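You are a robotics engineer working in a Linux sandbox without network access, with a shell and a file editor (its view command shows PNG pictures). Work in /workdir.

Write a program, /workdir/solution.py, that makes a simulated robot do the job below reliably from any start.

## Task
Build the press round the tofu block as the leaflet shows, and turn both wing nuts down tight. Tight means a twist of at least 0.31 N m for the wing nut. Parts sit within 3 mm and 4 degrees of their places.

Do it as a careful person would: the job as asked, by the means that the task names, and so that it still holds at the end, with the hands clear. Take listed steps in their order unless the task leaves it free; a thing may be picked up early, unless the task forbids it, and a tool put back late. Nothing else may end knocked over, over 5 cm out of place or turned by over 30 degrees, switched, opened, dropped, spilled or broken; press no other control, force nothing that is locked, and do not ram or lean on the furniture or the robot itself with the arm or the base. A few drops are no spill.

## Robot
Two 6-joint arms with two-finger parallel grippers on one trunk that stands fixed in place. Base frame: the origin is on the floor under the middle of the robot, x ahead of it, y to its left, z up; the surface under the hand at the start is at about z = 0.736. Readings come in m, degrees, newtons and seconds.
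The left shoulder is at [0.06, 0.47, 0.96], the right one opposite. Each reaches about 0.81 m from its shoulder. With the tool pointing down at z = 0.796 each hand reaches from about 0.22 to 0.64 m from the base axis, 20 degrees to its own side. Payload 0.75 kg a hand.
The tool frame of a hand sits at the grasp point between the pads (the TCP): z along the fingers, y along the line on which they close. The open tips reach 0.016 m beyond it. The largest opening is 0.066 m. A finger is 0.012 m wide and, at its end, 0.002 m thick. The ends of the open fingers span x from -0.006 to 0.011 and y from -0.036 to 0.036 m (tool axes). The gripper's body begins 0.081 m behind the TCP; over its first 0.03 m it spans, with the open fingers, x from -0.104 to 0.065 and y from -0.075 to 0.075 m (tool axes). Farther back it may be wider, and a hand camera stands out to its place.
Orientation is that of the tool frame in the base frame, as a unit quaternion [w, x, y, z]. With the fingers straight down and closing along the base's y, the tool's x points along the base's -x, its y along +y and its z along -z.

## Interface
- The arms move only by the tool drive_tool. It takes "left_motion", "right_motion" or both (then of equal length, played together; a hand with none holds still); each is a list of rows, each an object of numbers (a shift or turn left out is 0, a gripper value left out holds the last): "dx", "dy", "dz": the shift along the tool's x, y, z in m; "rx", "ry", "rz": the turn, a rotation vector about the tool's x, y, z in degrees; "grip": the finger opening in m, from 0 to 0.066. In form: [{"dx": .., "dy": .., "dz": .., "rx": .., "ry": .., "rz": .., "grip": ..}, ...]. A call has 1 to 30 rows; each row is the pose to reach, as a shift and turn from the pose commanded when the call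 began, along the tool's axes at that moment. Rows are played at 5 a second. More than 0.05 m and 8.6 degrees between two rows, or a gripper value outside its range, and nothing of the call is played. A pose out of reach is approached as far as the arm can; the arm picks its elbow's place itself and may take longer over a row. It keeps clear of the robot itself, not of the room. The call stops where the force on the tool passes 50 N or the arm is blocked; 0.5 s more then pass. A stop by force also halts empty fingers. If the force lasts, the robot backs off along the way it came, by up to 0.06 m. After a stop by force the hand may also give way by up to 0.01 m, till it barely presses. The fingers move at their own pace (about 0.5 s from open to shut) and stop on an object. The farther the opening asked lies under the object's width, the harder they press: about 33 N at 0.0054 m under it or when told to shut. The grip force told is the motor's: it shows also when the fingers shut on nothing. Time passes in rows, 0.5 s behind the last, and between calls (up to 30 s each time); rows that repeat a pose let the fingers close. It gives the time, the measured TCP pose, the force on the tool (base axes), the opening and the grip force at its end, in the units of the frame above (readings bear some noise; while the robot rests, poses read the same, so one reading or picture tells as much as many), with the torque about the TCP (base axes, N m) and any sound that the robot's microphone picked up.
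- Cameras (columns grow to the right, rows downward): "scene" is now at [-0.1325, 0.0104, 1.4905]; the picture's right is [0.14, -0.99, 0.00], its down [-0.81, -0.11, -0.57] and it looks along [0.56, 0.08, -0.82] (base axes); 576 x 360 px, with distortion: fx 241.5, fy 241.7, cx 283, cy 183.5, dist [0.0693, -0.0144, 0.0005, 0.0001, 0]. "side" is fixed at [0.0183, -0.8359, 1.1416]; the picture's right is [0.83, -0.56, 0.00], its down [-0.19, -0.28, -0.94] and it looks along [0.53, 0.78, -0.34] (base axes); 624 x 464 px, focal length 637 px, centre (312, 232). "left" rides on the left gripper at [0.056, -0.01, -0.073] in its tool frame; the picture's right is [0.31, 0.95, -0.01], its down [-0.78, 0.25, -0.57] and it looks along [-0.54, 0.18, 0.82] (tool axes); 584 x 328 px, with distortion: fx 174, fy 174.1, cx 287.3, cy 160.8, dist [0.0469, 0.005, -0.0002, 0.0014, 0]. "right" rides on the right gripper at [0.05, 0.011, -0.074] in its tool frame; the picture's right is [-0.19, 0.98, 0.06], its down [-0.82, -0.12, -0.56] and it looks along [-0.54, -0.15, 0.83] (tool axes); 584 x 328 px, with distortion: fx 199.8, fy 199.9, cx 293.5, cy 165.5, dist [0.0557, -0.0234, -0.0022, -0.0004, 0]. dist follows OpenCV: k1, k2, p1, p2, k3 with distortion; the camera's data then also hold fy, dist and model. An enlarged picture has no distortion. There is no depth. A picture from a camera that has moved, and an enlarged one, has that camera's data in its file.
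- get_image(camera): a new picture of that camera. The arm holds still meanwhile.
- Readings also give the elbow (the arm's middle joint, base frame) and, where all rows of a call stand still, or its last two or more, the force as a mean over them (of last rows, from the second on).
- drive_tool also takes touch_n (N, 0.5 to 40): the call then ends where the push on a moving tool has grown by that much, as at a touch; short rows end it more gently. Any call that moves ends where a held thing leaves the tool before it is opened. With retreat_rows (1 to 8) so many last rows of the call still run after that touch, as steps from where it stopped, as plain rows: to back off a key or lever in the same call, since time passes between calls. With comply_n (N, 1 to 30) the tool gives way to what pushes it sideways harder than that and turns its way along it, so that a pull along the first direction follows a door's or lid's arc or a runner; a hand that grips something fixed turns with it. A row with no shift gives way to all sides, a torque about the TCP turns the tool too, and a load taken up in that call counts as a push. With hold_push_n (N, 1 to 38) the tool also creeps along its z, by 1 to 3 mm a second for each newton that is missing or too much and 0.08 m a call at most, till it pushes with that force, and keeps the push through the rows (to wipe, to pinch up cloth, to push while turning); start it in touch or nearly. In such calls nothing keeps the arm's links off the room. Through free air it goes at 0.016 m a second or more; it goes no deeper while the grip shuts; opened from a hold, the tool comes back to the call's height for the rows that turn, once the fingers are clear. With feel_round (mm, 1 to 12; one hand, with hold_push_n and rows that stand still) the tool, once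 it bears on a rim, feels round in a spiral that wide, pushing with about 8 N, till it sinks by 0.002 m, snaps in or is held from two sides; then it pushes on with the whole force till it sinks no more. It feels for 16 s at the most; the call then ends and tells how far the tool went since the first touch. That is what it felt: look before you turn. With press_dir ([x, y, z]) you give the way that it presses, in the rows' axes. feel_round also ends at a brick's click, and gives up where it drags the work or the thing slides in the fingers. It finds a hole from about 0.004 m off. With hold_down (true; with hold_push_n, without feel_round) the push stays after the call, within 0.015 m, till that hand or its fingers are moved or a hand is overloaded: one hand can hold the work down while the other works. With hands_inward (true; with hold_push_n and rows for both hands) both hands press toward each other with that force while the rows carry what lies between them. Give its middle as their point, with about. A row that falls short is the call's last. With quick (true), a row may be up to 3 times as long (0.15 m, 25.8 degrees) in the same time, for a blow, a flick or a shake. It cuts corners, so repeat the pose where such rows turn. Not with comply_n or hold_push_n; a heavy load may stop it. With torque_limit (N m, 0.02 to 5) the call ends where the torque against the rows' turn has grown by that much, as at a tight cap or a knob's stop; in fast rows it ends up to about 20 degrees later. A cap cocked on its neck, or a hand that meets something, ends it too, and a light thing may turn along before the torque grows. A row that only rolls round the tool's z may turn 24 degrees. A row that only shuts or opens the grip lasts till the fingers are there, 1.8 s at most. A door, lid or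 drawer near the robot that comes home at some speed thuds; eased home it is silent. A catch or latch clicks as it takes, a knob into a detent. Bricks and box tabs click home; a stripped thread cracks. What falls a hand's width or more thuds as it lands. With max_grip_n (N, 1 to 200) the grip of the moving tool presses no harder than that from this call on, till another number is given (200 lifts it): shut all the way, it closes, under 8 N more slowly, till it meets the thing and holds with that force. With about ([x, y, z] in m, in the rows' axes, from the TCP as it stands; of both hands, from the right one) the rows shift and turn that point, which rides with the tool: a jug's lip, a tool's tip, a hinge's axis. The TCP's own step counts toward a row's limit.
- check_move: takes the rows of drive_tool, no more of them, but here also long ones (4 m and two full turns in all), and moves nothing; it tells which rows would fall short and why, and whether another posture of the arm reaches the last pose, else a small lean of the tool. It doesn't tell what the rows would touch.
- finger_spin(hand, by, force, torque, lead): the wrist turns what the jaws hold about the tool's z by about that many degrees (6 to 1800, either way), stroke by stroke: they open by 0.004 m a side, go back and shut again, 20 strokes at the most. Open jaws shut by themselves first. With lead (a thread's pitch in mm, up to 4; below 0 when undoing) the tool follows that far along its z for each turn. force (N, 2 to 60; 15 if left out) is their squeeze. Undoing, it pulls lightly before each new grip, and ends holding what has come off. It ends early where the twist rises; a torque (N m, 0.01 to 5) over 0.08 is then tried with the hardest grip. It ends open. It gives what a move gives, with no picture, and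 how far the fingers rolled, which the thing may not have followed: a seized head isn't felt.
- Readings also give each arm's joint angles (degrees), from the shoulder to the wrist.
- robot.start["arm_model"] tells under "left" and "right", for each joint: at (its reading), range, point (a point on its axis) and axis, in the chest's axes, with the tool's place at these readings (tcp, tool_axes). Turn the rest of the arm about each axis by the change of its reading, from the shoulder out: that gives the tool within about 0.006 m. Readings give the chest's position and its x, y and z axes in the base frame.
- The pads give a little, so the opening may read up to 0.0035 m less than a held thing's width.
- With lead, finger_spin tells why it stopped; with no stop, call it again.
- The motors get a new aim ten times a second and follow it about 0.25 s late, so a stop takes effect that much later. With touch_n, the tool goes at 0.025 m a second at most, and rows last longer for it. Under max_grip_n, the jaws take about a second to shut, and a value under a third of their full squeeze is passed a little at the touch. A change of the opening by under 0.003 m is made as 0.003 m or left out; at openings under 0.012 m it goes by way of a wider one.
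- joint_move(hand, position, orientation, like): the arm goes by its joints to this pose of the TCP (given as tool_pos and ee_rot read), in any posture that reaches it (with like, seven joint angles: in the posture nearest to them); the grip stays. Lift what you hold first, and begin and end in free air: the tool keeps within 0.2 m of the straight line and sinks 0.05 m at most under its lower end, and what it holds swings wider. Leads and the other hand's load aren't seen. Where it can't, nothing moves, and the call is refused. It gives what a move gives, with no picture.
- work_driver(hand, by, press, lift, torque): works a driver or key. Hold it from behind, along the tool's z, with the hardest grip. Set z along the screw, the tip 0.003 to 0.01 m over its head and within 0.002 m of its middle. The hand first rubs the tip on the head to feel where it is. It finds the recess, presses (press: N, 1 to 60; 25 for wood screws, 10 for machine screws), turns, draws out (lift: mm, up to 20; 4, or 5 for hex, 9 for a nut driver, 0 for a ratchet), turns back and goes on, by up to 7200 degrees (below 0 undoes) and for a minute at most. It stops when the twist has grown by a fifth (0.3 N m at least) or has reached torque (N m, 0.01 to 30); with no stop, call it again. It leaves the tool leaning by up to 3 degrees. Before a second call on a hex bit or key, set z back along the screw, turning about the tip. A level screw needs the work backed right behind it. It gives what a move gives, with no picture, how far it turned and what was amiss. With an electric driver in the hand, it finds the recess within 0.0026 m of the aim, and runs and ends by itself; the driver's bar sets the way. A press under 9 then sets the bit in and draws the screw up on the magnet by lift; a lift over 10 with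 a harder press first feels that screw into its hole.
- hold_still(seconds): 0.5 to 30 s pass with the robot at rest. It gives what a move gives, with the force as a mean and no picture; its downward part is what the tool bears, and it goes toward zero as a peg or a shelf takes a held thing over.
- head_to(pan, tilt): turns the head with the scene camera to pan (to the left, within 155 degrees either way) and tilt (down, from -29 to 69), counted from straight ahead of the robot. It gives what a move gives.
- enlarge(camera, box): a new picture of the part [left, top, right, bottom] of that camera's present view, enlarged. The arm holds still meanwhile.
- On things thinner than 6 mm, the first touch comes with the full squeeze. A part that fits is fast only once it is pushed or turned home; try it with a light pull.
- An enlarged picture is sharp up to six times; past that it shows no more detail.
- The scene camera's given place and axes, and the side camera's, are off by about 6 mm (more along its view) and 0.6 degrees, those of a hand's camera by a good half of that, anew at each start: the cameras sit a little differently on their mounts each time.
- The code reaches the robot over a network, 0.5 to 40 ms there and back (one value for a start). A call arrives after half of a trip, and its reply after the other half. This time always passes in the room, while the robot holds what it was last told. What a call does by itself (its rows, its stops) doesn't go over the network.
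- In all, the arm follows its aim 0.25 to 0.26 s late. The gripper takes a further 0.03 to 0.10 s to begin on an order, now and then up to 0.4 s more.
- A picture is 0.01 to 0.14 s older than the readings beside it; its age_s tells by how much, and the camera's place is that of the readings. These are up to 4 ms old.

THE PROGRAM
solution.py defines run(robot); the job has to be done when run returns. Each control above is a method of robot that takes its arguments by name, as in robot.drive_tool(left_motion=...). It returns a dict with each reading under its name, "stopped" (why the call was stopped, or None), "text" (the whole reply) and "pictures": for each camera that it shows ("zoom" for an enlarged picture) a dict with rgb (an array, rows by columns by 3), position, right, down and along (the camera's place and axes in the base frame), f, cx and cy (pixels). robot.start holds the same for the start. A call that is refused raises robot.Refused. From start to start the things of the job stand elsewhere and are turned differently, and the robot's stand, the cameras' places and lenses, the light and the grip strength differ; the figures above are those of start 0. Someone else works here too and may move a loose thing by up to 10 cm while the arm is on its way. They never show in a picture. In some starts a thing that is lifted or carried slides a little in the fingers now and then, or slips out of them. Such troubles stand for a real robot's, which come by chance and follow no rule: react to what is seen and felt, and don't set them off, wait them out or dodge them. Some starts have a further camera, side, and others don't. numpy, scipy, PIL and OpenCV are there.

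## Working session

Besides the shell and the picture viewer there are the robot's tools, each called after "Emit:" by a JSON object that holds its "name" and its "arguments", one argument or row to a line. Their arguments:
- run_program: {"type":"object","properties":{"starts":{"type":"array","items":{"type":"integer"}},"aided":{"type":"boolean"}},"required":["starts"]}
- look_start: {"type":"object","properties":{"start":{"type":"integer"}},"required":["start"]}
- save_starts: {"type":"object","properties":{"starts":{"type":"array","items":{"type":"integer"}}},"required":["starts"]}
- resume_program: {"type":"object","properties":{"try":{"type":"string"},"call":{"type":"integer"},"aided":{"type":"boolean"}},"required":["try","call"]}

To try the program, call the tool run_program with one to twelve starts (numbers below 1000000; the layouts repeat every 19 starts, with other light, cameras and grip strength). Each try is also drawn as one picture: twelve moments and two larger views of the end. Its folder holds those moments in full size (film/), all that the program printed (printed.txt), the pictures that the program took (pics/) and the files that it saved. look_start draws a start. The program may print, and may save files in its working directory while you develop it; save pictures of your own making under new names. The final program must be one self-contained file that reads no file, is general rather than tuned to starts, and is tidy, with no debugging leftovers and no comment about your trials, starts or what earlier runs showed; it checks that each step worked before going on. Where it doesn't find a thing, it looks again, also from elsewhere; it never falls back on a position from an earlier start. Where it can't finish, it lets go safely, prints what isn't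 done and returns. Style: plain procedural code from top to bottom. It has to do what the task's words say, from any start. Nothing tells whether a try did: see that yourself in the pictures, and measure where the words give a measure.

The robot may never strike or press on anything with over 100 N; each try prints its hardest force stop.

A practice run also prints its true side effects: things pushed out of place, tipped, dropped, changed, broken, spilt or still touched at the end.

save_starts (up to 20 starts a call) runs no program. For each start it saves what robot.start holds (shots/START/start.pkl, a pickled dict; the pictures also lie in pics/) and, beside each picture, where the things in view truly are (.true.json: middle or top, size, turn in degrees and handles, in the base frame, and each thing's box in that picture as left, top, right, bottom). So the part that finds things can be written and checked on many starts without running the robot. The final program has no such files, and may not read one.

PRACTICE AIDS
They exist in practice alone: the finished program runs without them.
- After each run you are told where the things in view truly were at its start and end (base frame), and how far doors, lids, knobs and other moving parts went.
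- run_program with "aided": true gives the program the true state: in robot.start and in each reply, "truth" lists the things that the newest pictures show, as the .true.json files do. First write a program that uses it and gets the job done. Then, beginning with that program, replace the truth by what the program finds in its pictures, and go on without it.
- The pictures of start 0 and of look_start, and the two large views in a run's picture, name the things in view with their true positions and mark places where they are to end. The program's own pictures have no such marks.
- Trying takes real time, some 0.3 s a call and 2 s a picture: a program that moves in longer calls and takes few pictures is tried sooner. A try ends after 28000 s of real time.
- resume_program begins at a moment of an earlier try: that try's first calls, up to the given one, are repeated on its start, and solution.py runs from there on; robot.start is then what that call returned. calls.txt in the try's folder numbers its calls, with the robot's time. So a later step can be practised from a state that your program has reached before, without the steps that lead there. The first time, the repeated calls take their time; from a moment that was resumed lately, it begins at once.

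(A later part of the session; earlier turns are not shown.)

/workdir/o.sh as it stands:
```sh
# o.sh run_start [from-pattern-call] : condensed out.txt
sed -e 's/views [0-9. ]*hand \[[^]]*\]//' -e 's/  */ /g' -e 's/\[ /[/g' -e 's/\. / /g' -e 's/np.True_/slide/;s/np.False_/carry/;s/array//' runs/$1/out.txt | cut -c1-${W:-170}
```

```bash
cd /workdir && for s in 57 62; do echo "=== $s"; W=150 ./o.sh 029_start$s | grep -vE "^ ?(sink|centre|rub|TRUE|checkpoint|opened|review$|T |dish)" | head -75; done
```

```text
=== 57
 search wide side [('0.89', ([577., 158., 736.])), ('0.65', array([402., -304., 736.]))]
 search wide side [('0.89', ([623., 158., 736.])), ('0.89', array([623., 158., 736.]))]
 [39] look base m 0.97/367 moved [-0 -0.1 0 0 0 -0.1]
 [44] look base m 0.97/274 moved [0.1 -0.2 0 0 0 0 ]
[1 -0 6.9 -0.4 -0.4 -0.1]
[-2.3 1.5 3.5 -0 0.1 0.2]
 [53] look base m 0.98/259 moved [3.5 -0.7 0 0 0 -1 ]
DROP narrow end
 [59] look narrow end m 0.42/132 moved [4.6 1.7 0 0 0 0 ]
 [59] look narrow end m 0.41/133 moved [4.6 1.8 0 0 0 0.1]
 [59] look narrow end m 0.16/106 moved [-5.1 2.7 0 0 0 -1.1]
 [59] look narrow end m 0.61/144 moved [-7.2 3 0 0 0 -0.1]
Trouble in drop the narrow end is not where it was
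 review dish 0.93 [-4.8 -0.3 -0.4]
 search narrow end [('0.95', ([408., -397., 736.])), ('0.62', array([384., -395., 736.]))]
RESULT narrow end ok0/0
DROP collar
 [70] look collar m 0.99/164 moved [0.1 -0.1 0 0 0 -0.2]
 pick miss [0.2 -0.6 0.5 -0.1 0.4 0.4] opening 20.7 of 21.632351973546385
 [79] look collar m 0.97/175 moved [-0.7 0.2 0.5 0.7 -2.5 -0 ]
 review dish 0.88 [0.4 -0.6 0.5]
 search collar [('0.99', ([486., 507., 736.])), ('0.99', array([486., 508., 736.]))]
RESULT collar ok0/0
DROP wide end
 [91] look wide end m 0.94/171 moved [0.4 -0.1 0 0 0 0 ]
 pick miss [0.6 0.5 0.5 0.2 -0.3 -0.1] opening 11.299999999999999 of 12.361343984883646
 [99] look wide end m 0.95/173 moved [-0.2 -0.4 -0.3 0.9 -0.5 0.2]
 review dish 0.94 [3.7 -0.3 2 ]
 search wide end [('0.40', ([786., -68., 736.])), ('0.34', array([801., -61., 736.]))]
 near wide end 0.96/390 [431.4 -235 6 ] [1.6 0.1 90.1] 0.34 0.65 0.32 0.00 0.23 0.39
 [124] NEAR wide end [432 -236 742.2] True
PLAN wide end [2 0 -90.] 3.2 right at [49 0 4.] tilt -180 lean 50 w12 o20 
 [131] look wide end m 0.96/216 moved [-0 0 0 0.3 0 0 ]
 pick miss [0.6 -0.1 0.1 -0.2 0.3 0.1] opening 10.9 of 11.58875998582842
 [139] look wide end m 0.98/183 moved [-0 -0 0.4 -0.6 -0.2 0.2]
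 spot 1.1424793772615112 True [430 -250 41.5] [1.6 0 -176.5]
 [142] look wide end m 0.98/178 moved [-0.3 -0.2 -0.1 0.5 -0.1 -0 ]
RESULT wide end ok1/0
DROP nut
 [161] look nut m 0.88/201 moved [0.1 -0.4 0 0 0 -0.4]
 [161] look nut m 0.88/201 moved [0.1 -0.4 0 0 0 -0.4]
 pick miss [0.4 0.3 -0.6 0.1 -0.9 0.2] opening 15.2 of 16.481791979844864
 [172] look nut m 0.87/171 moved [-1 -0.7 0.4 -1 0.1 -0.5]
 [172] look nut m 0.87/171 moved [-1 -0.7 0.4 -1.1 0.1 -0.5]
 search nut [('0.71', ([542., -466., 736.])), ('0.67', array([781., 69., 736.]))]
 near nut 0.93/45 [544.4 -471.1 7 ] [88 1.2 93.2] 0.91 0.00 0.00 0.00 0.00 0.00
 [197] NEAR nut [543.2 -470.6 744.5] True
PLAN nut [88 1 93.] 1.2 right at [0 -2 11.] tilt 0 lean -70 w43 o59 
 [205] look nut m 0.92/178 moved [-1 0.4 0.9 0.3 1.4 0.8]
 pick miss [0.2 0.1 -1 -0.5 -0.1 0.2] opening 42.099999999999994 of 43.26470394709277
 [214] look nut m 0.90/175 moved [-0.4 0 -0.1 -1 1.6 -0.5]
 spot 1.4833588684606085 True [530 -475 4.1] [43 0 28.5]
 [218] look nut m 0.87/205 moved [0.5 -0.5 -0.3 -0.2 0.9 -1.2]
 [218] look nut m 0.88/204 moved [0.7 -0.6 -0.4 -0.4 1.4 -2.7]
 review nut 0.97 [-3.9 3 4.2]
RESULT nut ok1/0
DROP narrow side
 [236] look narrow side m 0.96/219 moved [-0.2 -0.2 0 0 0 0 ]
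 pick miss [-0.2 -0.5 -0.3 -0.6 -0.1 -0.1] opening 11.299999999999999 of 12.361343984883646
 [245] look narrow side m 0.97/182 moved [0.1 0.1 0 -0.2 -0.2 0 ]
 search narrow side [('0.82', ([363., 180., 736.])), ('0.78', array([362., 154., 736.]))]
 near narrow side 0.93/416 [362.7 179.5 9.9] [87.8 0 178.9] 0.71 0.72 0.00 0.00 0.87 0.58
 [270] NEAR narrow side [364 180 742.2] True
PLAN narrow side [88 0 179.] 0.3 left at [-0 0 12.] tilt -180 lean 0 w12 o38 
 [277] look narrow side m 0.97/203 moved [-0.2 0 0.1 0.1 1.7 0.1]
 pick miss [-0.3 -0 -0.2 -0.5 -0.2 0.1] opening 11.299999999999999 of 12.361343984883646
 [287] look narrow side m 0.99/175 moved [-0.4 -0.6 0.2 -0.2 -0.3 -0.1]
 spot inf False [362.6 179.5 20.4] [87.9 -0.1 -179.4]
 [290] look narrow side m 0.98/173 moved [-0 0.1 -0.1 0 -0.1 0 ]
PLAN narrow side [88 -0 -179.] 0.3 left at [-0 0 12.] tilt -180 lean 0 w12 o38 
 [307] look narrow side m 0.95/211 moved [-0.2 -0.5 -0.2 0.4 -0.6 0.4]
 pick miss [0.6 -0.6 0.9 -0.4 -0.8 -0 ] opening 11.299999999999999 of 12.361343984883646
 [318] look narrow side m 0.98/172 moved [-0.4 -0.3 0.4 -0.6 0 -0.2]
 spot inf False [361.9 180.2 20.1] [88.1 -0.5 -179.9]
 [321] look narrow side m 0.98/174 moved [-0.1 -0.1 -0.1 0.1 -0 0.1]
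=== 62
 search wide side [('0.90', ([626., 258., 736.])), ('0.71', array([456., -241., 736.]))]
 [38] look base m 0.96/402 moved [-0 -0 0 0 0 0.]
 [43] look base m 0.99/267 moved [0 0.4 0 0 0 -0.1]
[-1.5 -0.6 2.8 0.1 0.1 -0.1]
[-1.2 -0.2 1.9 -0.2 -0 0.2]
 [52] look base m 0.95/253 moved [0.2 0.5 0 0 0 -0.6]
DROP nut
 [59] look nut m 0.00/180 moved [-0.2 -0.4 0 0 0 -0.1]
 [59] look nut m 0.00/194 moved [0.1 1 0 0 0 1.2]
Trouble in drop the nut is not where it was
 search nut [('0.98', ([531., -516., 736.])), ('0.98', array([531., -517., 736.]))]
RESULT nut ok0/0
DROP collar
 [70] look collar m 0.98/163 moved [0.1 0.3 0 0 0 -0.2]
 pick miss [0.3 -0.7 -0.5 -0.5 -0.5 0.1] opening 19.900000000000002 of 21.238799833980195
 [80] look collar m 0.97/160 moved [-0.3 0.3 0.2 -0.3 -2.2 -0 ]
 search collar [('0.99', ([560., 474., 736.])), ('0.99', array([560., 474., 736.]))]
RESULT collar ok0/0
DROP narrow side
 [92] look narrow side m 0.97/191 moved [-0.1 -0.1 0 0 0 -0.1]
 pick miss [0.6 -0 2.4 -0.5 -0.4 -0 ] opening 11.0 of 12.136457047988683
 [103] look narrow side m 0.90/203 moved [-0.9 0.6 -1.5 0 0.2 0 ]
 search narrow side [('0.76', ([510., 233., 736.])), ('0.77', array([510., 233., 736.]))]
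 near narrow side 0.98/484 [512.2 232.6 5.8] [-113.6 0.1 90.9] 0.88 0.85 0.83 0.83 0.87 0.86
 [128] NEAR narrow side [512 232 742.1] True
PLAN narrow side [-114 0 91.] 8.4 left at [-1 -2 10.] tilt -90 lean -75 w20 o36 (slide, ([8.5, -53.5, 0 , -0 , 0 , 15 ]))
 [135] look narrow side m 1.00/148 moved [-0.2 -0 0.2 0.1 0.4 -0 ]
 pick miss [0.1 0.2 0.1 -0 -0.4 0.1] opening 19.4 of 20.22742841331447
 review narrow side 0.99 [5.7 -2.7 -0.1]
PLAN narrow side [-98 0 91.] 2.8 left at [80 0 17.] tilt 0 lean -45 w11 o19 
 [156] look narrow side m 0.94/106 moved [-0.5 -0.4 0.4 0.2 0.5 -0.2]
 pick miss [0.3 0.1 0.9 0.5 0.7 0.4] opening 10.6 of 11.377928482489391
 [165] look narrow side m 1.00/121 moved [0 -0.9 -0.5 0.1 0.2 0.2]
 spot 0.86519890657814 True [405 225 0.3] [-83.2 0 3 ]
 [166] STOP drive_tool stopped in row 8 (left hand): the held thing left the tool; the commanded pose is now the measured one
Trouble stopped in row 8 (left hand): the held thing left the tool; the commanded pose is now the measured one
 review wide side 0.80 [0.3 -0.1 -0.2]
 search narrow side [('0.85', ([543., 184., 736.])), ('0.85', array([543., 184., 736.]))]
 near narrow side 0.99/471 [543 183.7 10.2] [-99.5 -0 -179.7] 0.84 0.65 0.79 0.67 0.88 0.80
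 [195] NEAR narrow side [548 184 742.1] True
PLAN narrow side [-100 -0 -180.] 3.5 left at [40 0 10.] tilt -165 lean 0 w12 o20 
 [201] look narrow side m 0.99/175 moved [0.1 0.2 -0.1 -0.1 -0.4 -0 ]
 pick miss [-0.1 -0 1.2 0.3 -0.1 -0.1] opening 11.0 of 12.136457047988683
 [209] look narrow side m 0.94/181 moved [0.5 -0.2 -0.2 0.3 0.5 0.2]
 spot inf False [543.1 183.9 20.1] [-99.6 -0.1 -179.3]
 [212] look narrow side m 0.94/181 moved [0 0 -0.1 -0 -0.2 0 ]
PLAN narrow side [-99 -0 -179.] 3.8 left at [40 -1 12.] tilt -165 lean -15 w12 o28 (slide, ([-37.9, -9.4, 0 , 0 , 0 , 0 ]))
 [229] look narrow side m 0.99/173 moved [-0.4 -0.1 0.3 0.2 0.3 -0 ]
 pick miss [0.5 -0.8 0.8 -0.1 -0 0.2] opening 11.2 of 12.136457047988683
 review wide side 0.97 [2.7 -0.3 -1.8] narrow side 1.00 [4.7 -0.8 -3.9]
PLAN narrow side [-102 -0 -179.] 0.3 left at [-0 0 12.] tilt -180 lean 0 w12 o38 
 [245] look narrow side m 1.00/176 moved [-0.3 -0.1 0.1 -0 -0.3 -0 ]
 pick miss [0.7 -0.2 -0.9 -0.2 -0.1 0.2] opening 11.0 of 12.136457047988683
 [253] look narrow side m 0.91/194 moved [-0.5 0.3 -0.2 0.2 -0.1 0.1]
 spot inf False [510.5 174.3 20.2] [-102.5 -0 -179 ]
 [256] look narrow side m 0.90/194 moved [0 -0 -0.1 0 0.1 0 ]
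PLAN narrow side [-102 -0 -179.] 0.3 left at [-0 0 12.] tilt -180 lean 0 w12 o38 
 [275] look narrow side m 0.98/188 moved [0 -0.1 -0.2 -0.3 -1.2 -0 ]
 pick miss [0.4 0 -1 -0.1 -0.3 0.2] opening 11.0 of 12.136457047988683
 [284] look narrow side m 0.90/190 moved [-0.7 -0.2 0.7 0.2 1 -0.1]
 spot inf False [510.9 174.7 20 ] [-102.5 -0 -177.8]
 [287] look narrow side m 0.91/186 moved [0 -0 -0.1 -0.1 0 -0 ]
PLAN narrow side [-102 -0 -178.] 0.3 left at [-0 0 12.] tilt -180 lean 0 w12 o38 
 [305] look narrow side m 1.00/166 moved [-0.3 -0.1 0.1 0.1 0.8 0 ]
 pick miss [0.9 -0.3 0.6 0 0 0 ] opening 11.0 of 12.136457047988683
 [314] look narrow side m 0.88/193 moved [-1.3 0.2 0.4 0.1 0.4 -0.1]
 spot inf False [511.9 174.3 20.1] [-102.3 -0.1 -178.6]
 [317] look narrow side m 0.88/190 moved [-0 -0 -0 -0 -0.1 0 ]
PLAN narrow side [-102 -0 -179.] 0.3 left at [-0 0 12.] tilt -180 lean 0 w12 o38 
 [335] look narrow side m 0.98/189 moved [-0 -0.1 -0.2 -0.3 -0.9 -0 ]
 pick miss [-0.9 0.4 -0.3 -0.1 0.1 0.2] opening 11.0 of 12.136457047988683
 [353] look narrow side m 0.89/188 moved [1.1 -0.5 0.9 0.2 0.3 -0 ]
 spot inf False [512 174.3 19.9] [-102.2 -0.1 -177.7]
 [356] look narrow side m 0.91/189 moved [0 -0.1 -0.2 -0.1 0.1 -0 ]
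 review narrow side 0.99 [1.9 -0.4 0 ]
```

```bash
cd /workdir && for s in 58 59 60 61; do echo "=== $s"; W=135 ./o.sh 029_start$s | grep -E "^ ?(DROP|Trouble|search|near|PLAN|spot|review.*LOST)" | sed 's/array//g; s/, 736\.\]))//g' | head -60; done
```

```text
=== 58
DROP wide end
 search wide end [('0.51', ([830., -223., ('0.51', ([549., -176.]
 near wide end 0.95/391 [549.1 -191 6.1] [179.1 0 89.5] 0.98 0.94 0.94 1.00 0.92 0.97
PLAN wide end [179 0 89.] 2.6 right at [-51 0 4.] tilt 180 lean -45 w12 o20 
 spot 0.7786058487231109 True [530 -225 43.3] [-135.9 0 178.2]
DROP narrow end
 search narrow end [('0.96', ([629., -389., ('0.96', ([629., -389.]
DROP collar
 search collar [('0.99', ([740., 404., ('0.99', ([740., 404.]
DROP nut
 search nut [('0.96', ([703., -465., ('0.95', ([703., -465.]
DROP wide side
 review wide side 0.70 [0 0 0.] LOST collar 0.70 [0 0 0.] LOST
 search wide side [('0.89', ([628., 181., ('0.71', ([651., 142.]
 search wide side [('0.97', ([651., 142., ('0.61', ([668., 141.]
 search collar []
 near collar 0.94/138 [653.4 274.2 5.5] [-92.9 -0.7 0.6] 0.78 0.00 0.95 0.95 0.77 0.00
DROP nut
 review collar 0.70 [0 0 0.] LOST
 search collar [('0.33', ([653., 272., ('0.29', ([652., 272.]
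 search nut [('0.67', ([826., -23., ('0.61', ([826., -24.]
 near collar 0.94/134 [653.7 274.2 5.1] [-66.5 -1.5 2 ] 0.69 0.00 0.95 0.93 0.66 0.00
 near nut 0.39/242 [787.1 -28.9 30.3] [61.8 -5.9 159.5] 0.47 0.00 0.23 0.21 0.32 0.00
 near nut 0.37/240 [783.8 -31.1 30.9] [80.1 -17.1 157.4] 0.47 0.00 0.23 0.21 0.32 0.00
 near nut 0.36/261 [790.1 -32.3 39.5] [94.8 17.2 -159.2] 0.47 0.00 0.23 0.21 0.32 0.00
 near nut 0.34/223 [787.6 -29.3 22.5] [-99.2 17.7 52.9] 0.47 0.00 0.23 0.21 0.32 0.00
 near nut 0.33/251 [791.8 -43.4 18.9] [-112.7 6.8 76.6] 0.47 0.00 0.23 0.21 0.32 0.00
 near nut 0.33/223 [792.7 -21.4 26.7] [26.3 25.8 121.5] 0.47 0.00 0.23 0.21 0.32 0.00
 near nut 0.33/240 [787.5 -44.6 23.3] [-106.9 2.2 71.7] 0.47 0.00 0.23 0.21 0.32 0.00
 near nut 0.29/248 [805.8 -23.2 28.8] [-31.9 -2.8 7.5] 0.47 0.00 0.23 0.21 0.32 0.00
 near nut 0.49/303 [791.8 47.4 24 ] [99.5 7.1 88 ] 0.59 0.00 0.29 0.38 0.38 0.00
 near nut 0.47/305 [792 47.2 24.1] [97.1 9.2 84 ] 0.59 0.00 0.29 0.38 0.38 0.00
 near nut 0.47/309 [791.7 47.5 24.4] [97.4 8.1 81.3] 0.59 0.00 0.29 0.38 0.38 0.00
 near nut 0.46/306 [792.1 47.5 24.2] [93.9 9.8 83.3] 0.59 0.00 0.29 0.38 0.38 0.00
 near nut 0.41/308 [791.9 47.6 24.3] [91.7 11.6 85.2] 0.59 0.00 0.29 0.38 0.38 0.00
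 near nut 0.41/301 [793.6 48 22.6] [96.6 6.6 94.7] 0.59 0.00 0.29 0.38 0.38 0.00
 near nut 0.39/313 [789.3 47.8 27 ] [87.7 8.1 72.7] 0.59 0.00 0.29 0.38 0.38 0.00
 near nut 0.36/352 [790.5 47.6 25.5] [-84.3 -6.1 17.6] 0.59 0.00 0.29 0.38 0.38 0.00
 near nut 0.49/298 [791.1 47 24.7] [103.7 5.4 88.4] 0.50 0.00 0.47 0.37 0.29 0.00
 near nut 0.48/309 [791.8 47.6 24 ] [98 7.5 88.4] 0.50 0.00 0.47 0.37 0.29 0.00
 near nut 0.47/305 [791.4 47.5 25.1] [93.4 9 79.3] 0.50 0.00 0.47 0.37 0.29 0.00
 near nut 0.42/314 [790.8 47.5 25.4] [86.7 14.9 77.4] 0.50 0.00 0.47 0.37 0.29 0.00
 near nut 0.41/314 [790.8 47.5 25.1] [88.3 14.4 86.4] 0.50 0.00 0.47 0.37 0.29 0.00
 near nut 0.41/337 [788.8 47.4 25.8] [-83.4 -8.7 30.8] 0.50 0.00 0.47 0.37 0.29 0.00
 near nut 0.40/342 [789.5 48.1 26 ] [-89.7 3.6 -22.2] 0.50 0.00 0.47 0.37 0.29 0.00
 near nut 0.34/308 [792 48.4 27.2] [86.1 -4.8 69.6] 0.50 0.00 0.47 0.37 0.29 0.00
 near nut 0.37/171 [797.2 -216.6 58 ] [-173.5 -20.1 177 ] 0.22 0.00 0.18 0.20 0.11 0.00
 near nut 0.29/269 [790.5 -219.9 27.7] [9.2 15.3 23.5] 0.22 0.00 0.18 0.20 0.11 0.00
 near nut 0.24/269 [795.4 -244.5 57 ] [-131.4 18.5 -160.5] 0.22 0.00 0.18 0.20 0.11 0.00
 near nut 0.23/270 [812.8 -231 46.8] [56.5 24.1 -146.4] 0.22 0.00 0.18 0.20 0.11 0.00
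 near nut 0.23/196 [783.7 -213.1 64 ] [-4.6 -4.6 -158.1] 0.22 0.00 0.18 0.20 0.11 0.00
 near nut 0.22/276 [782.6 -270.8 63 ] [-166.7 5.1 155 ] 0.22 0.00 0.18 0.20 0.11 0.00
 near nut 0.19/231 [823.6 -231.4 32.8] [29.8 42.5 115.9] 0.22 0.00 0.18 0.20 0.11 0.00
 near nut 0.17/222 [786.8 -239.8 60.7] [170.5 6.4 -174.5] 0.22 0.00 0.18 0.20 0.11 0.00
 near nut 0.86/164 [731.8 -441.3 7.4] [97 0.7 121.9] 0.58 0.00 0.00 0.34 0.27 0.00
PLAN nut [97 1 122.] 4.7 right at [-0 0 12.] tilt 180 lean -30 w45 o66 (slide, ([-192.8, -57.7, 0 , -0 , 0 , 45 ]))
PLAN nut [141 1 122.] 1.4 right at [0 0 12.] tilt 0 lean -80 w45 o66 
 spot 1.7997339186658141 True [530 -500 5.5] [141.4 0 38 ]
DROP narrow side
 search narrow side [('0.77', ([445., 179., ('0.76', ([444., 152.]
=== 59
 search wide side [('0.88', ([643., 197., ('0.76', ([409., -241.]
DROP narrow side
 search narrow side [('0.95', ([543., 247., ('0.95', ([543., 247.]
DROP narrow end
 search narrow end [('0.97', ([520., -332., ('0.79', ([537., -336.]
DROP nut
 search nut [('0.75', ([781., 143., ('0.73', ([812., -19.]
 near nut 0.92/136 [367.1 -498.9 7.6] [-112 0.1 89.1] 0.60 0.54 0.00 0.00 0.00 0.34
PLAN nut [-112 0 89.] 2.4 right at [0 -4 10.] tilt 0 lean -80 w40 o66 
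 spot 1.9253561143053426 True [380 -500 4.9] [-112 0 38.]
DROP wide end
 search wide end [('0.52', ([784., -166., ('0.48', ([341., -280.]
 near wide end 0.97/397 [365.5 -279.9 5.7] [-34 0 90.2] 0.50 0.50 0.00 0.00 0.42 0.39
PLAN wide end [-34 0 -90.] 5.2 right at [-46 0 35.] tilt -0 lean 55 w11 o19 
 spot 3.1512395910650337 True [380 -275 0.5] [26 0 -5.3]
DROP nut
 search nut [('0.76', ([781., 143., ('0.71', ([776., 38.]
 near nut 0.47/208 [763.2 140.8 24.6] [107.5 2.9 80.7] 0.42 0.00 0.26 0.38 0.30 0.00
 near nut 0.46/258 [759.4 139.8 27.1] [-78.5 -6.4 16.2] 0.42 0.00 0.26 0.38 0.30 0.00
 near nut 0.46/207 [763.1 139.9 24.8] [110.3 3.6 85.4] 0.42 0.00 0.26 0.38 0.30 0.00
 near nut 0.45/207 [765.8 139.5 22.8] [88.7 16.9 81.9] 0.42 0.00 0.26 0.38 0.30 0.00
 near nut 0.44/200 [763 138.3 26.8] [114 2 82.7] 0.42 0.00 0.26 0.38 0.30 0.00
 near nut 0.42/243 [758.1 141.3 28.8] [-76.4 4.5 -5.1] 0.42 0.00 0.26 0.38 0.30 0.00
 near nut 0.41/198 [769.7 143 20.1] [111.1 -0.1 88.4] 0.42 0.00 0.26 0.38 0.30 0.00
 near nut 0.32/203 [760.7 132.6 30.2] [138.4 -10.9 110.9] 0.42 0.00 0.26 0.38 0.30 0.00
 near nut 0.49/285 [761.9 36.2 22.2] [95.4 9.8 95.3] 0.56 0.00 0.53 0.51 0.39 0.00
 near nut 0.49/288 [762 36.1 22.1] [94.2 10.5 95.9] 0.56 0.00 0.53 0.51 0.39 0.00
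 near nut 0.49/259 [762.5 36.3 19.8] [92.2 0.5 108 ] 0.56 0.00 0.53 0.51 0.39 0.00
 near nut 0.44/278 [763 34.7 21.3] [83.5 19 99.3] 0.56 0.00 0.53 0.51 0.39 0.00
 near nut 0.38/252 [760.4 36.6 21.3] [118.9 -9 74.8] 0.56 0.00 0.53 0.51 0.39 0.00
 near nut 0.36/292 [762.7 37 22.9] [76 13.2 70.3] 0.56 0.00 0.53 0.51 0.39 0.00
 near nut 0.34/310 [774.8 40.2 9.1] [-139.5 -9.5 74.9] 0.56 0.00 0.53 0.51 0.39 0.00
 near nut 0.29/291 [761.1 38.1 24.8] [88.5 -9.3 58.6] 0.56 0.00 0.53 0.51 0.39 0.00
 near nut 0.40/147 [561.2 230.8 7 ] [-77.2 0.2 -146.3] 0.70 0.12 0.00 0.41 0.65 0.48
 near nut 0.37/143 [563.4 220.6 7.2] [-82.1 -7.5 35 ] 0.70 0.12 0.00 0.41 0.65 0.48
 near nut 0.35/157 [564.7 221 5.7] [-77.9 -13.9 22.8] 0.70 0.12 0.00 0.41 0.65 0.48
 near nut 0.35/209 [559 213.3 15.4] [-80.2 -3.5 -146.8] 0.70 0.12 0.00 0.41 0.65 0.48
 near nut 0.34/198 [559 213.4 16 ] [-81.8 -1.8 -142 ] 0.70 0.12 0.00 0.41 0.65 0.48
 near nut 0.30/156 [561.2 239.9 2.3] [-69.4 2.8 18.1] 0.70 0.12 0.00 0.41 0.65 0.48
 near nut 0.24/149 [564.5 226.9 5.5] [-71.9 12.5 23.2] 0.70 0.12 0.00 0.41 0.65 0.48
 near nut 0.20/195 [559.1 245.3 9.9] [-73.7 3.7 24.9] 0.70 0.12 0.00 0.41 0.65 0.48
 near nut 0.37/180 [554.8 259.9 6.9] [-78.1 -1.4 -145 ] 0.56 0.34 0.19 0.30 0.06 0.22
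 near nut 0.36/205 [550.4 263 13.4] [-95.7 -36.2 30.8] 0.56 0.34 0.19 0.30 0.06 0.22
 near nut 0.31/204 [548.6 267.4 12.5] [-82.3 -7.2 32.4] 0.56 0.34 0.19 0.30 0.06 0.22
 near nut 0.31/197 [551.7 271.9 9.4] [-74.1 -16 23.4] 0.56 0.34 0.19 0.30 0.06 0.22
 near nut 0.28/208 [548.2 274.8 11.5] [-88.3 -15.4 -143.7] 0.56 0.34 0.19 0.30 0.06 0.22
 near nut 0.25/197 [555.2 274.9 3 ] [-77.2 1.3 21 ] 0.56 0.34 0.19 0.30 0.06 0.22
 near nut 0.24/255 [553 268.1 12.3] [-69.5 8 -165.9] 0.56 0.34 0.19 0.30 0.06 0.22
 near nut 0.24/168 [553.6 282.2 0.9] [-76.2 1.6 18 ] 0.56 0.34 0.19 0.30 0.06 0.22
 near nut 0.98/142 [364.6 -485 6.5] [-54 0.2 122.6] 0.41 0.71 0.00 0.00 0.00 0.31
PLAN nut [-54 0 123.] 3.6 right at [0 -1 12.] tilt 180 lean -50 w40 o66 (slide, ([8.9, 5.3, 0 , -0 , -0 , 15 ]))
PLAN nut [-40 0 123.] 0.9 right at [0 0 11.] tilt 0 lean -80 w40 o56 
 spot 2.122342463187453 True [430 -500 4.9] [-24.8 0 38 ]
DROP wide side
 review narrow side 0.70 [0 0 0.] LOST
 search wide side [('0.90', ([502., 251., ('0.50', ([518., 257.]
 search narrow side [('0.88', ([543., 247., ('0.89', ([543., 247.]
DROP collar
 search collar [('1.00', ([606., 333., ('0.99', ([606., 333.]
=== 60
DROP narrow end
 search narrow end [('0.56', ([506., -244., ('0.48', ([853., -24.]
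 near narrow end 0.96/204 [506.2 -243.2 6 ] [-29.1 -0.2 -89 ] 0.85 0.82 0.75 0.00 0.00 0.63
PLAN narrow end [-29 -0 -89.] 2.4 right at [19 0 10.] tilt -90 lean 50 w21 o47 
 spot 12.148044670350282 False [505 -250 54.5] [-14.1 -90 0 ]
PLAN narrow end [-15 -90 0.] 1.2 right at [-23 0 7.] tilt -45 lean 0 w12 o38 
 spot 1.1008190163339027 True [480 -250 0.] [-30.3 0 0 ]
DROP wide side
 search wide side [('0.86', ([543., 294., ('0.62', ([533., 318.]
DROP nut
Trouble in drop the nut is not where it was
 search nut [('0.98', ([517., -409., ('0.98', ([517., -409.]
DROP nut
 search nut [('0.63', ([827., 193., ('0.60', ([839., 236.]
 near nut 0.88/107 [497.3 -451.8 7.4] [148.7 0.4 123.3] 0.70 0.00 0.00 0.00 0.00 0.54
PLAN nut [149 0 123.] 0.9 right at [0 0 12.] tilt 0 lean -80 w43 o66 
 spot 1.9780794414823368 True [505 -450 5.2] [148.7 0 38 ]
DROP narrow side
 search narrow side [('0.44', ([849., -10., ('0.46', ([381., 304.]
 near narrow side 0.94/367 [384.3 311.3 5.9] [42.5 0 -90 ] 0.43 0.82 1.00 0.00 0.86 0.87
PLAN narrow side [42 0 -90.] 5.7 left at [82 0 17.] tilt -0 lean 60 w12 o20 
Trouble the narrow side has shifted
 search narrow side [('0.45', ([849., -10., ('0.45', ([381., 304.]
 near narrow side 0.94/369 [384.4 311.4 5.8] [42.5 0 -90.4] 0.69 0.84 1.00 0.00 0.90 0.86
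PLAN narrow side [43 0 -90.] 5.7 left at [82 0 17.] tilt -0 lean 60 w12 o20 
 spot 3.110796181265053 True [355 300 1.3] [27.5 0 -12 ]
DROP collar
 search collar [('0.95', ([302., 483., ('0.88', ([302., 485.]
DROP wide end
 search wide end [('0.50', ([567., -185., ('0.49', ([848., 0.]
 near wide end 0.95/359 [575.9 -194.6 6.1] [-137.6 -0.1 89.9] 0.99 0.96 0.96 0.90 0.94 0.82
PLAN wide end [-138 -0 90.] 3.2 right at [49 0 4.] tilt 180 lean -50 w12 o20 
 spot 1.4301173415052064 True [580 -200 41.5] [-137.6 0 176.5]
=== 61
 search wide side [('0.88', ([642., 196., ('0.55', ([821., -40.]
DROP nut
 search nut [('0.97', ([561., -442., ('0.74', ([776., 230.]
DROP narrow end
 search narrow end [('0.69', ([435., -439., ('0.67', ([435., -439.]
 near narrow end 0.96/220 [439 -445 6.2] [-58.3 -0.2 -88.6] 0.79 0.65 0.00 0.00 0.00 0.74
PLAN narrow end [-58 -0 -89.] 1.5 right at [19 0 11.] tilt -90 lean 45 w21 o37 
 spot 10.977312912073991 False [430 -450 56.] [-148.3 -90 0 ]
PLAN narrow end [-148 -90 0.] 1.2 right at [-24 0 8.] tilt -45 lean 0 w13 o39 
 spot 1.034848912730403 True [430 -450 0.] [121.7 0 0 ]
DROP narrow side
 search narrow side [('0.93', ([534., 193., ('0.93', ([534., 193.]
DROP nut
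 search nut [('0.74', ([776., 231., ('0.70', ([796., 1.]
 near nut 0.93/164 [654.2 -376.1 9.2] [139.1 -0.1 91.3] 0.72 0.00 0.00 0.52 0.00 0.46
PLAN nut [139 -0 91.] 2.8 right at [0 -4 13.] tilt 180 lean -80 w44 o66 (slide, ([-92.4, -16 , 0 , -0 , 0 , 15 ]))
PLAN nut [155 -0 91.] 0.6 right at [0 -4 10.] tilt 0 lean -60 w44 o66 
 spot 0.6551983279403308 True [555 -400 2.8] [155.2 0 19 ]
DROP wide end
 search wide end [('0.98', ([570., -220., ('0.97', ([570., -220.]
DROP collar
 search collar [('0.58', ([440., 425., ('0.55', ([440., 425.]
 near collar 0.97/166 [431.5 423.2 10.6] [-124.2 78.4 91.7] 0.45 0.39 0.00 0.00 0.40 0.88
PLAN collar [-124 78 -88.] 1.6 left at [0 0 5.] tilt 90 lean 55 w11 o37 
 spot 20.41492678389235 False [430 425 11.4] [-124.2 0 -90 ]
PLAN collar [-124 0 -90.] 0.5 left at [-0 4 3.] tilt -0 lean 60 w22 o48 
 spot 0.7132968456045106 True [430 425 4.8] [-153.7 0 -25 ]
DROP wide side
Trouble in drop the wide side is not where it was
 search wide side [('0.78', ([579., 262., ('0.53', ([806., -47.]
 near wide side 0.95/477 [593.5 264.7 6.3] [100.1 -0 89.8] 0.50 0.49 0.36 0.72 0.46 0.99
PLAN wide side [100 -0 90.] 3.3 left at [-84 0 4.] tilt 180 lean -50 w12 o20 
 spot 1.7634937188149336 True [405 300 42.6] [100.1 -0 176.5]
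```

```bash
cd /workdir; ls; wc -l src/*.py
```

```text
ba.py
build.py
d1.py
dev.py
devlog.py
ed.py
f.py
jd.py
jl.py
lint.py
lr.py
m.py
mont.py
n.py
nl.sh
o.sh
p.py
pics
runs
s.py
shots
sim.py
solution.py
src
start0
t1.py
t10.py
t11.py
t12.py
t13.py
t14.py
t15.py
t16.py
t17.py
t2.py
t3.py
t4.py
t5.py
t6.py
t7.py
t8.py
t9.py
tr.py
tz.py
which.py
   104 src/a_geometry.py
   237 src/b_shapes.py
   303 src/c_vision.py
   126 src/d_search.py
    99 src/e_kinematics.py
   210 src/f_motion.py
   371 src/g_look.py
   359 src/h_plan.py
   177 src/i_steps.py
    64 src/j_base.py
   253 src/k_build.py
   206 src/l_nuts.py
    87 src/n_run.py
  2596 total
```

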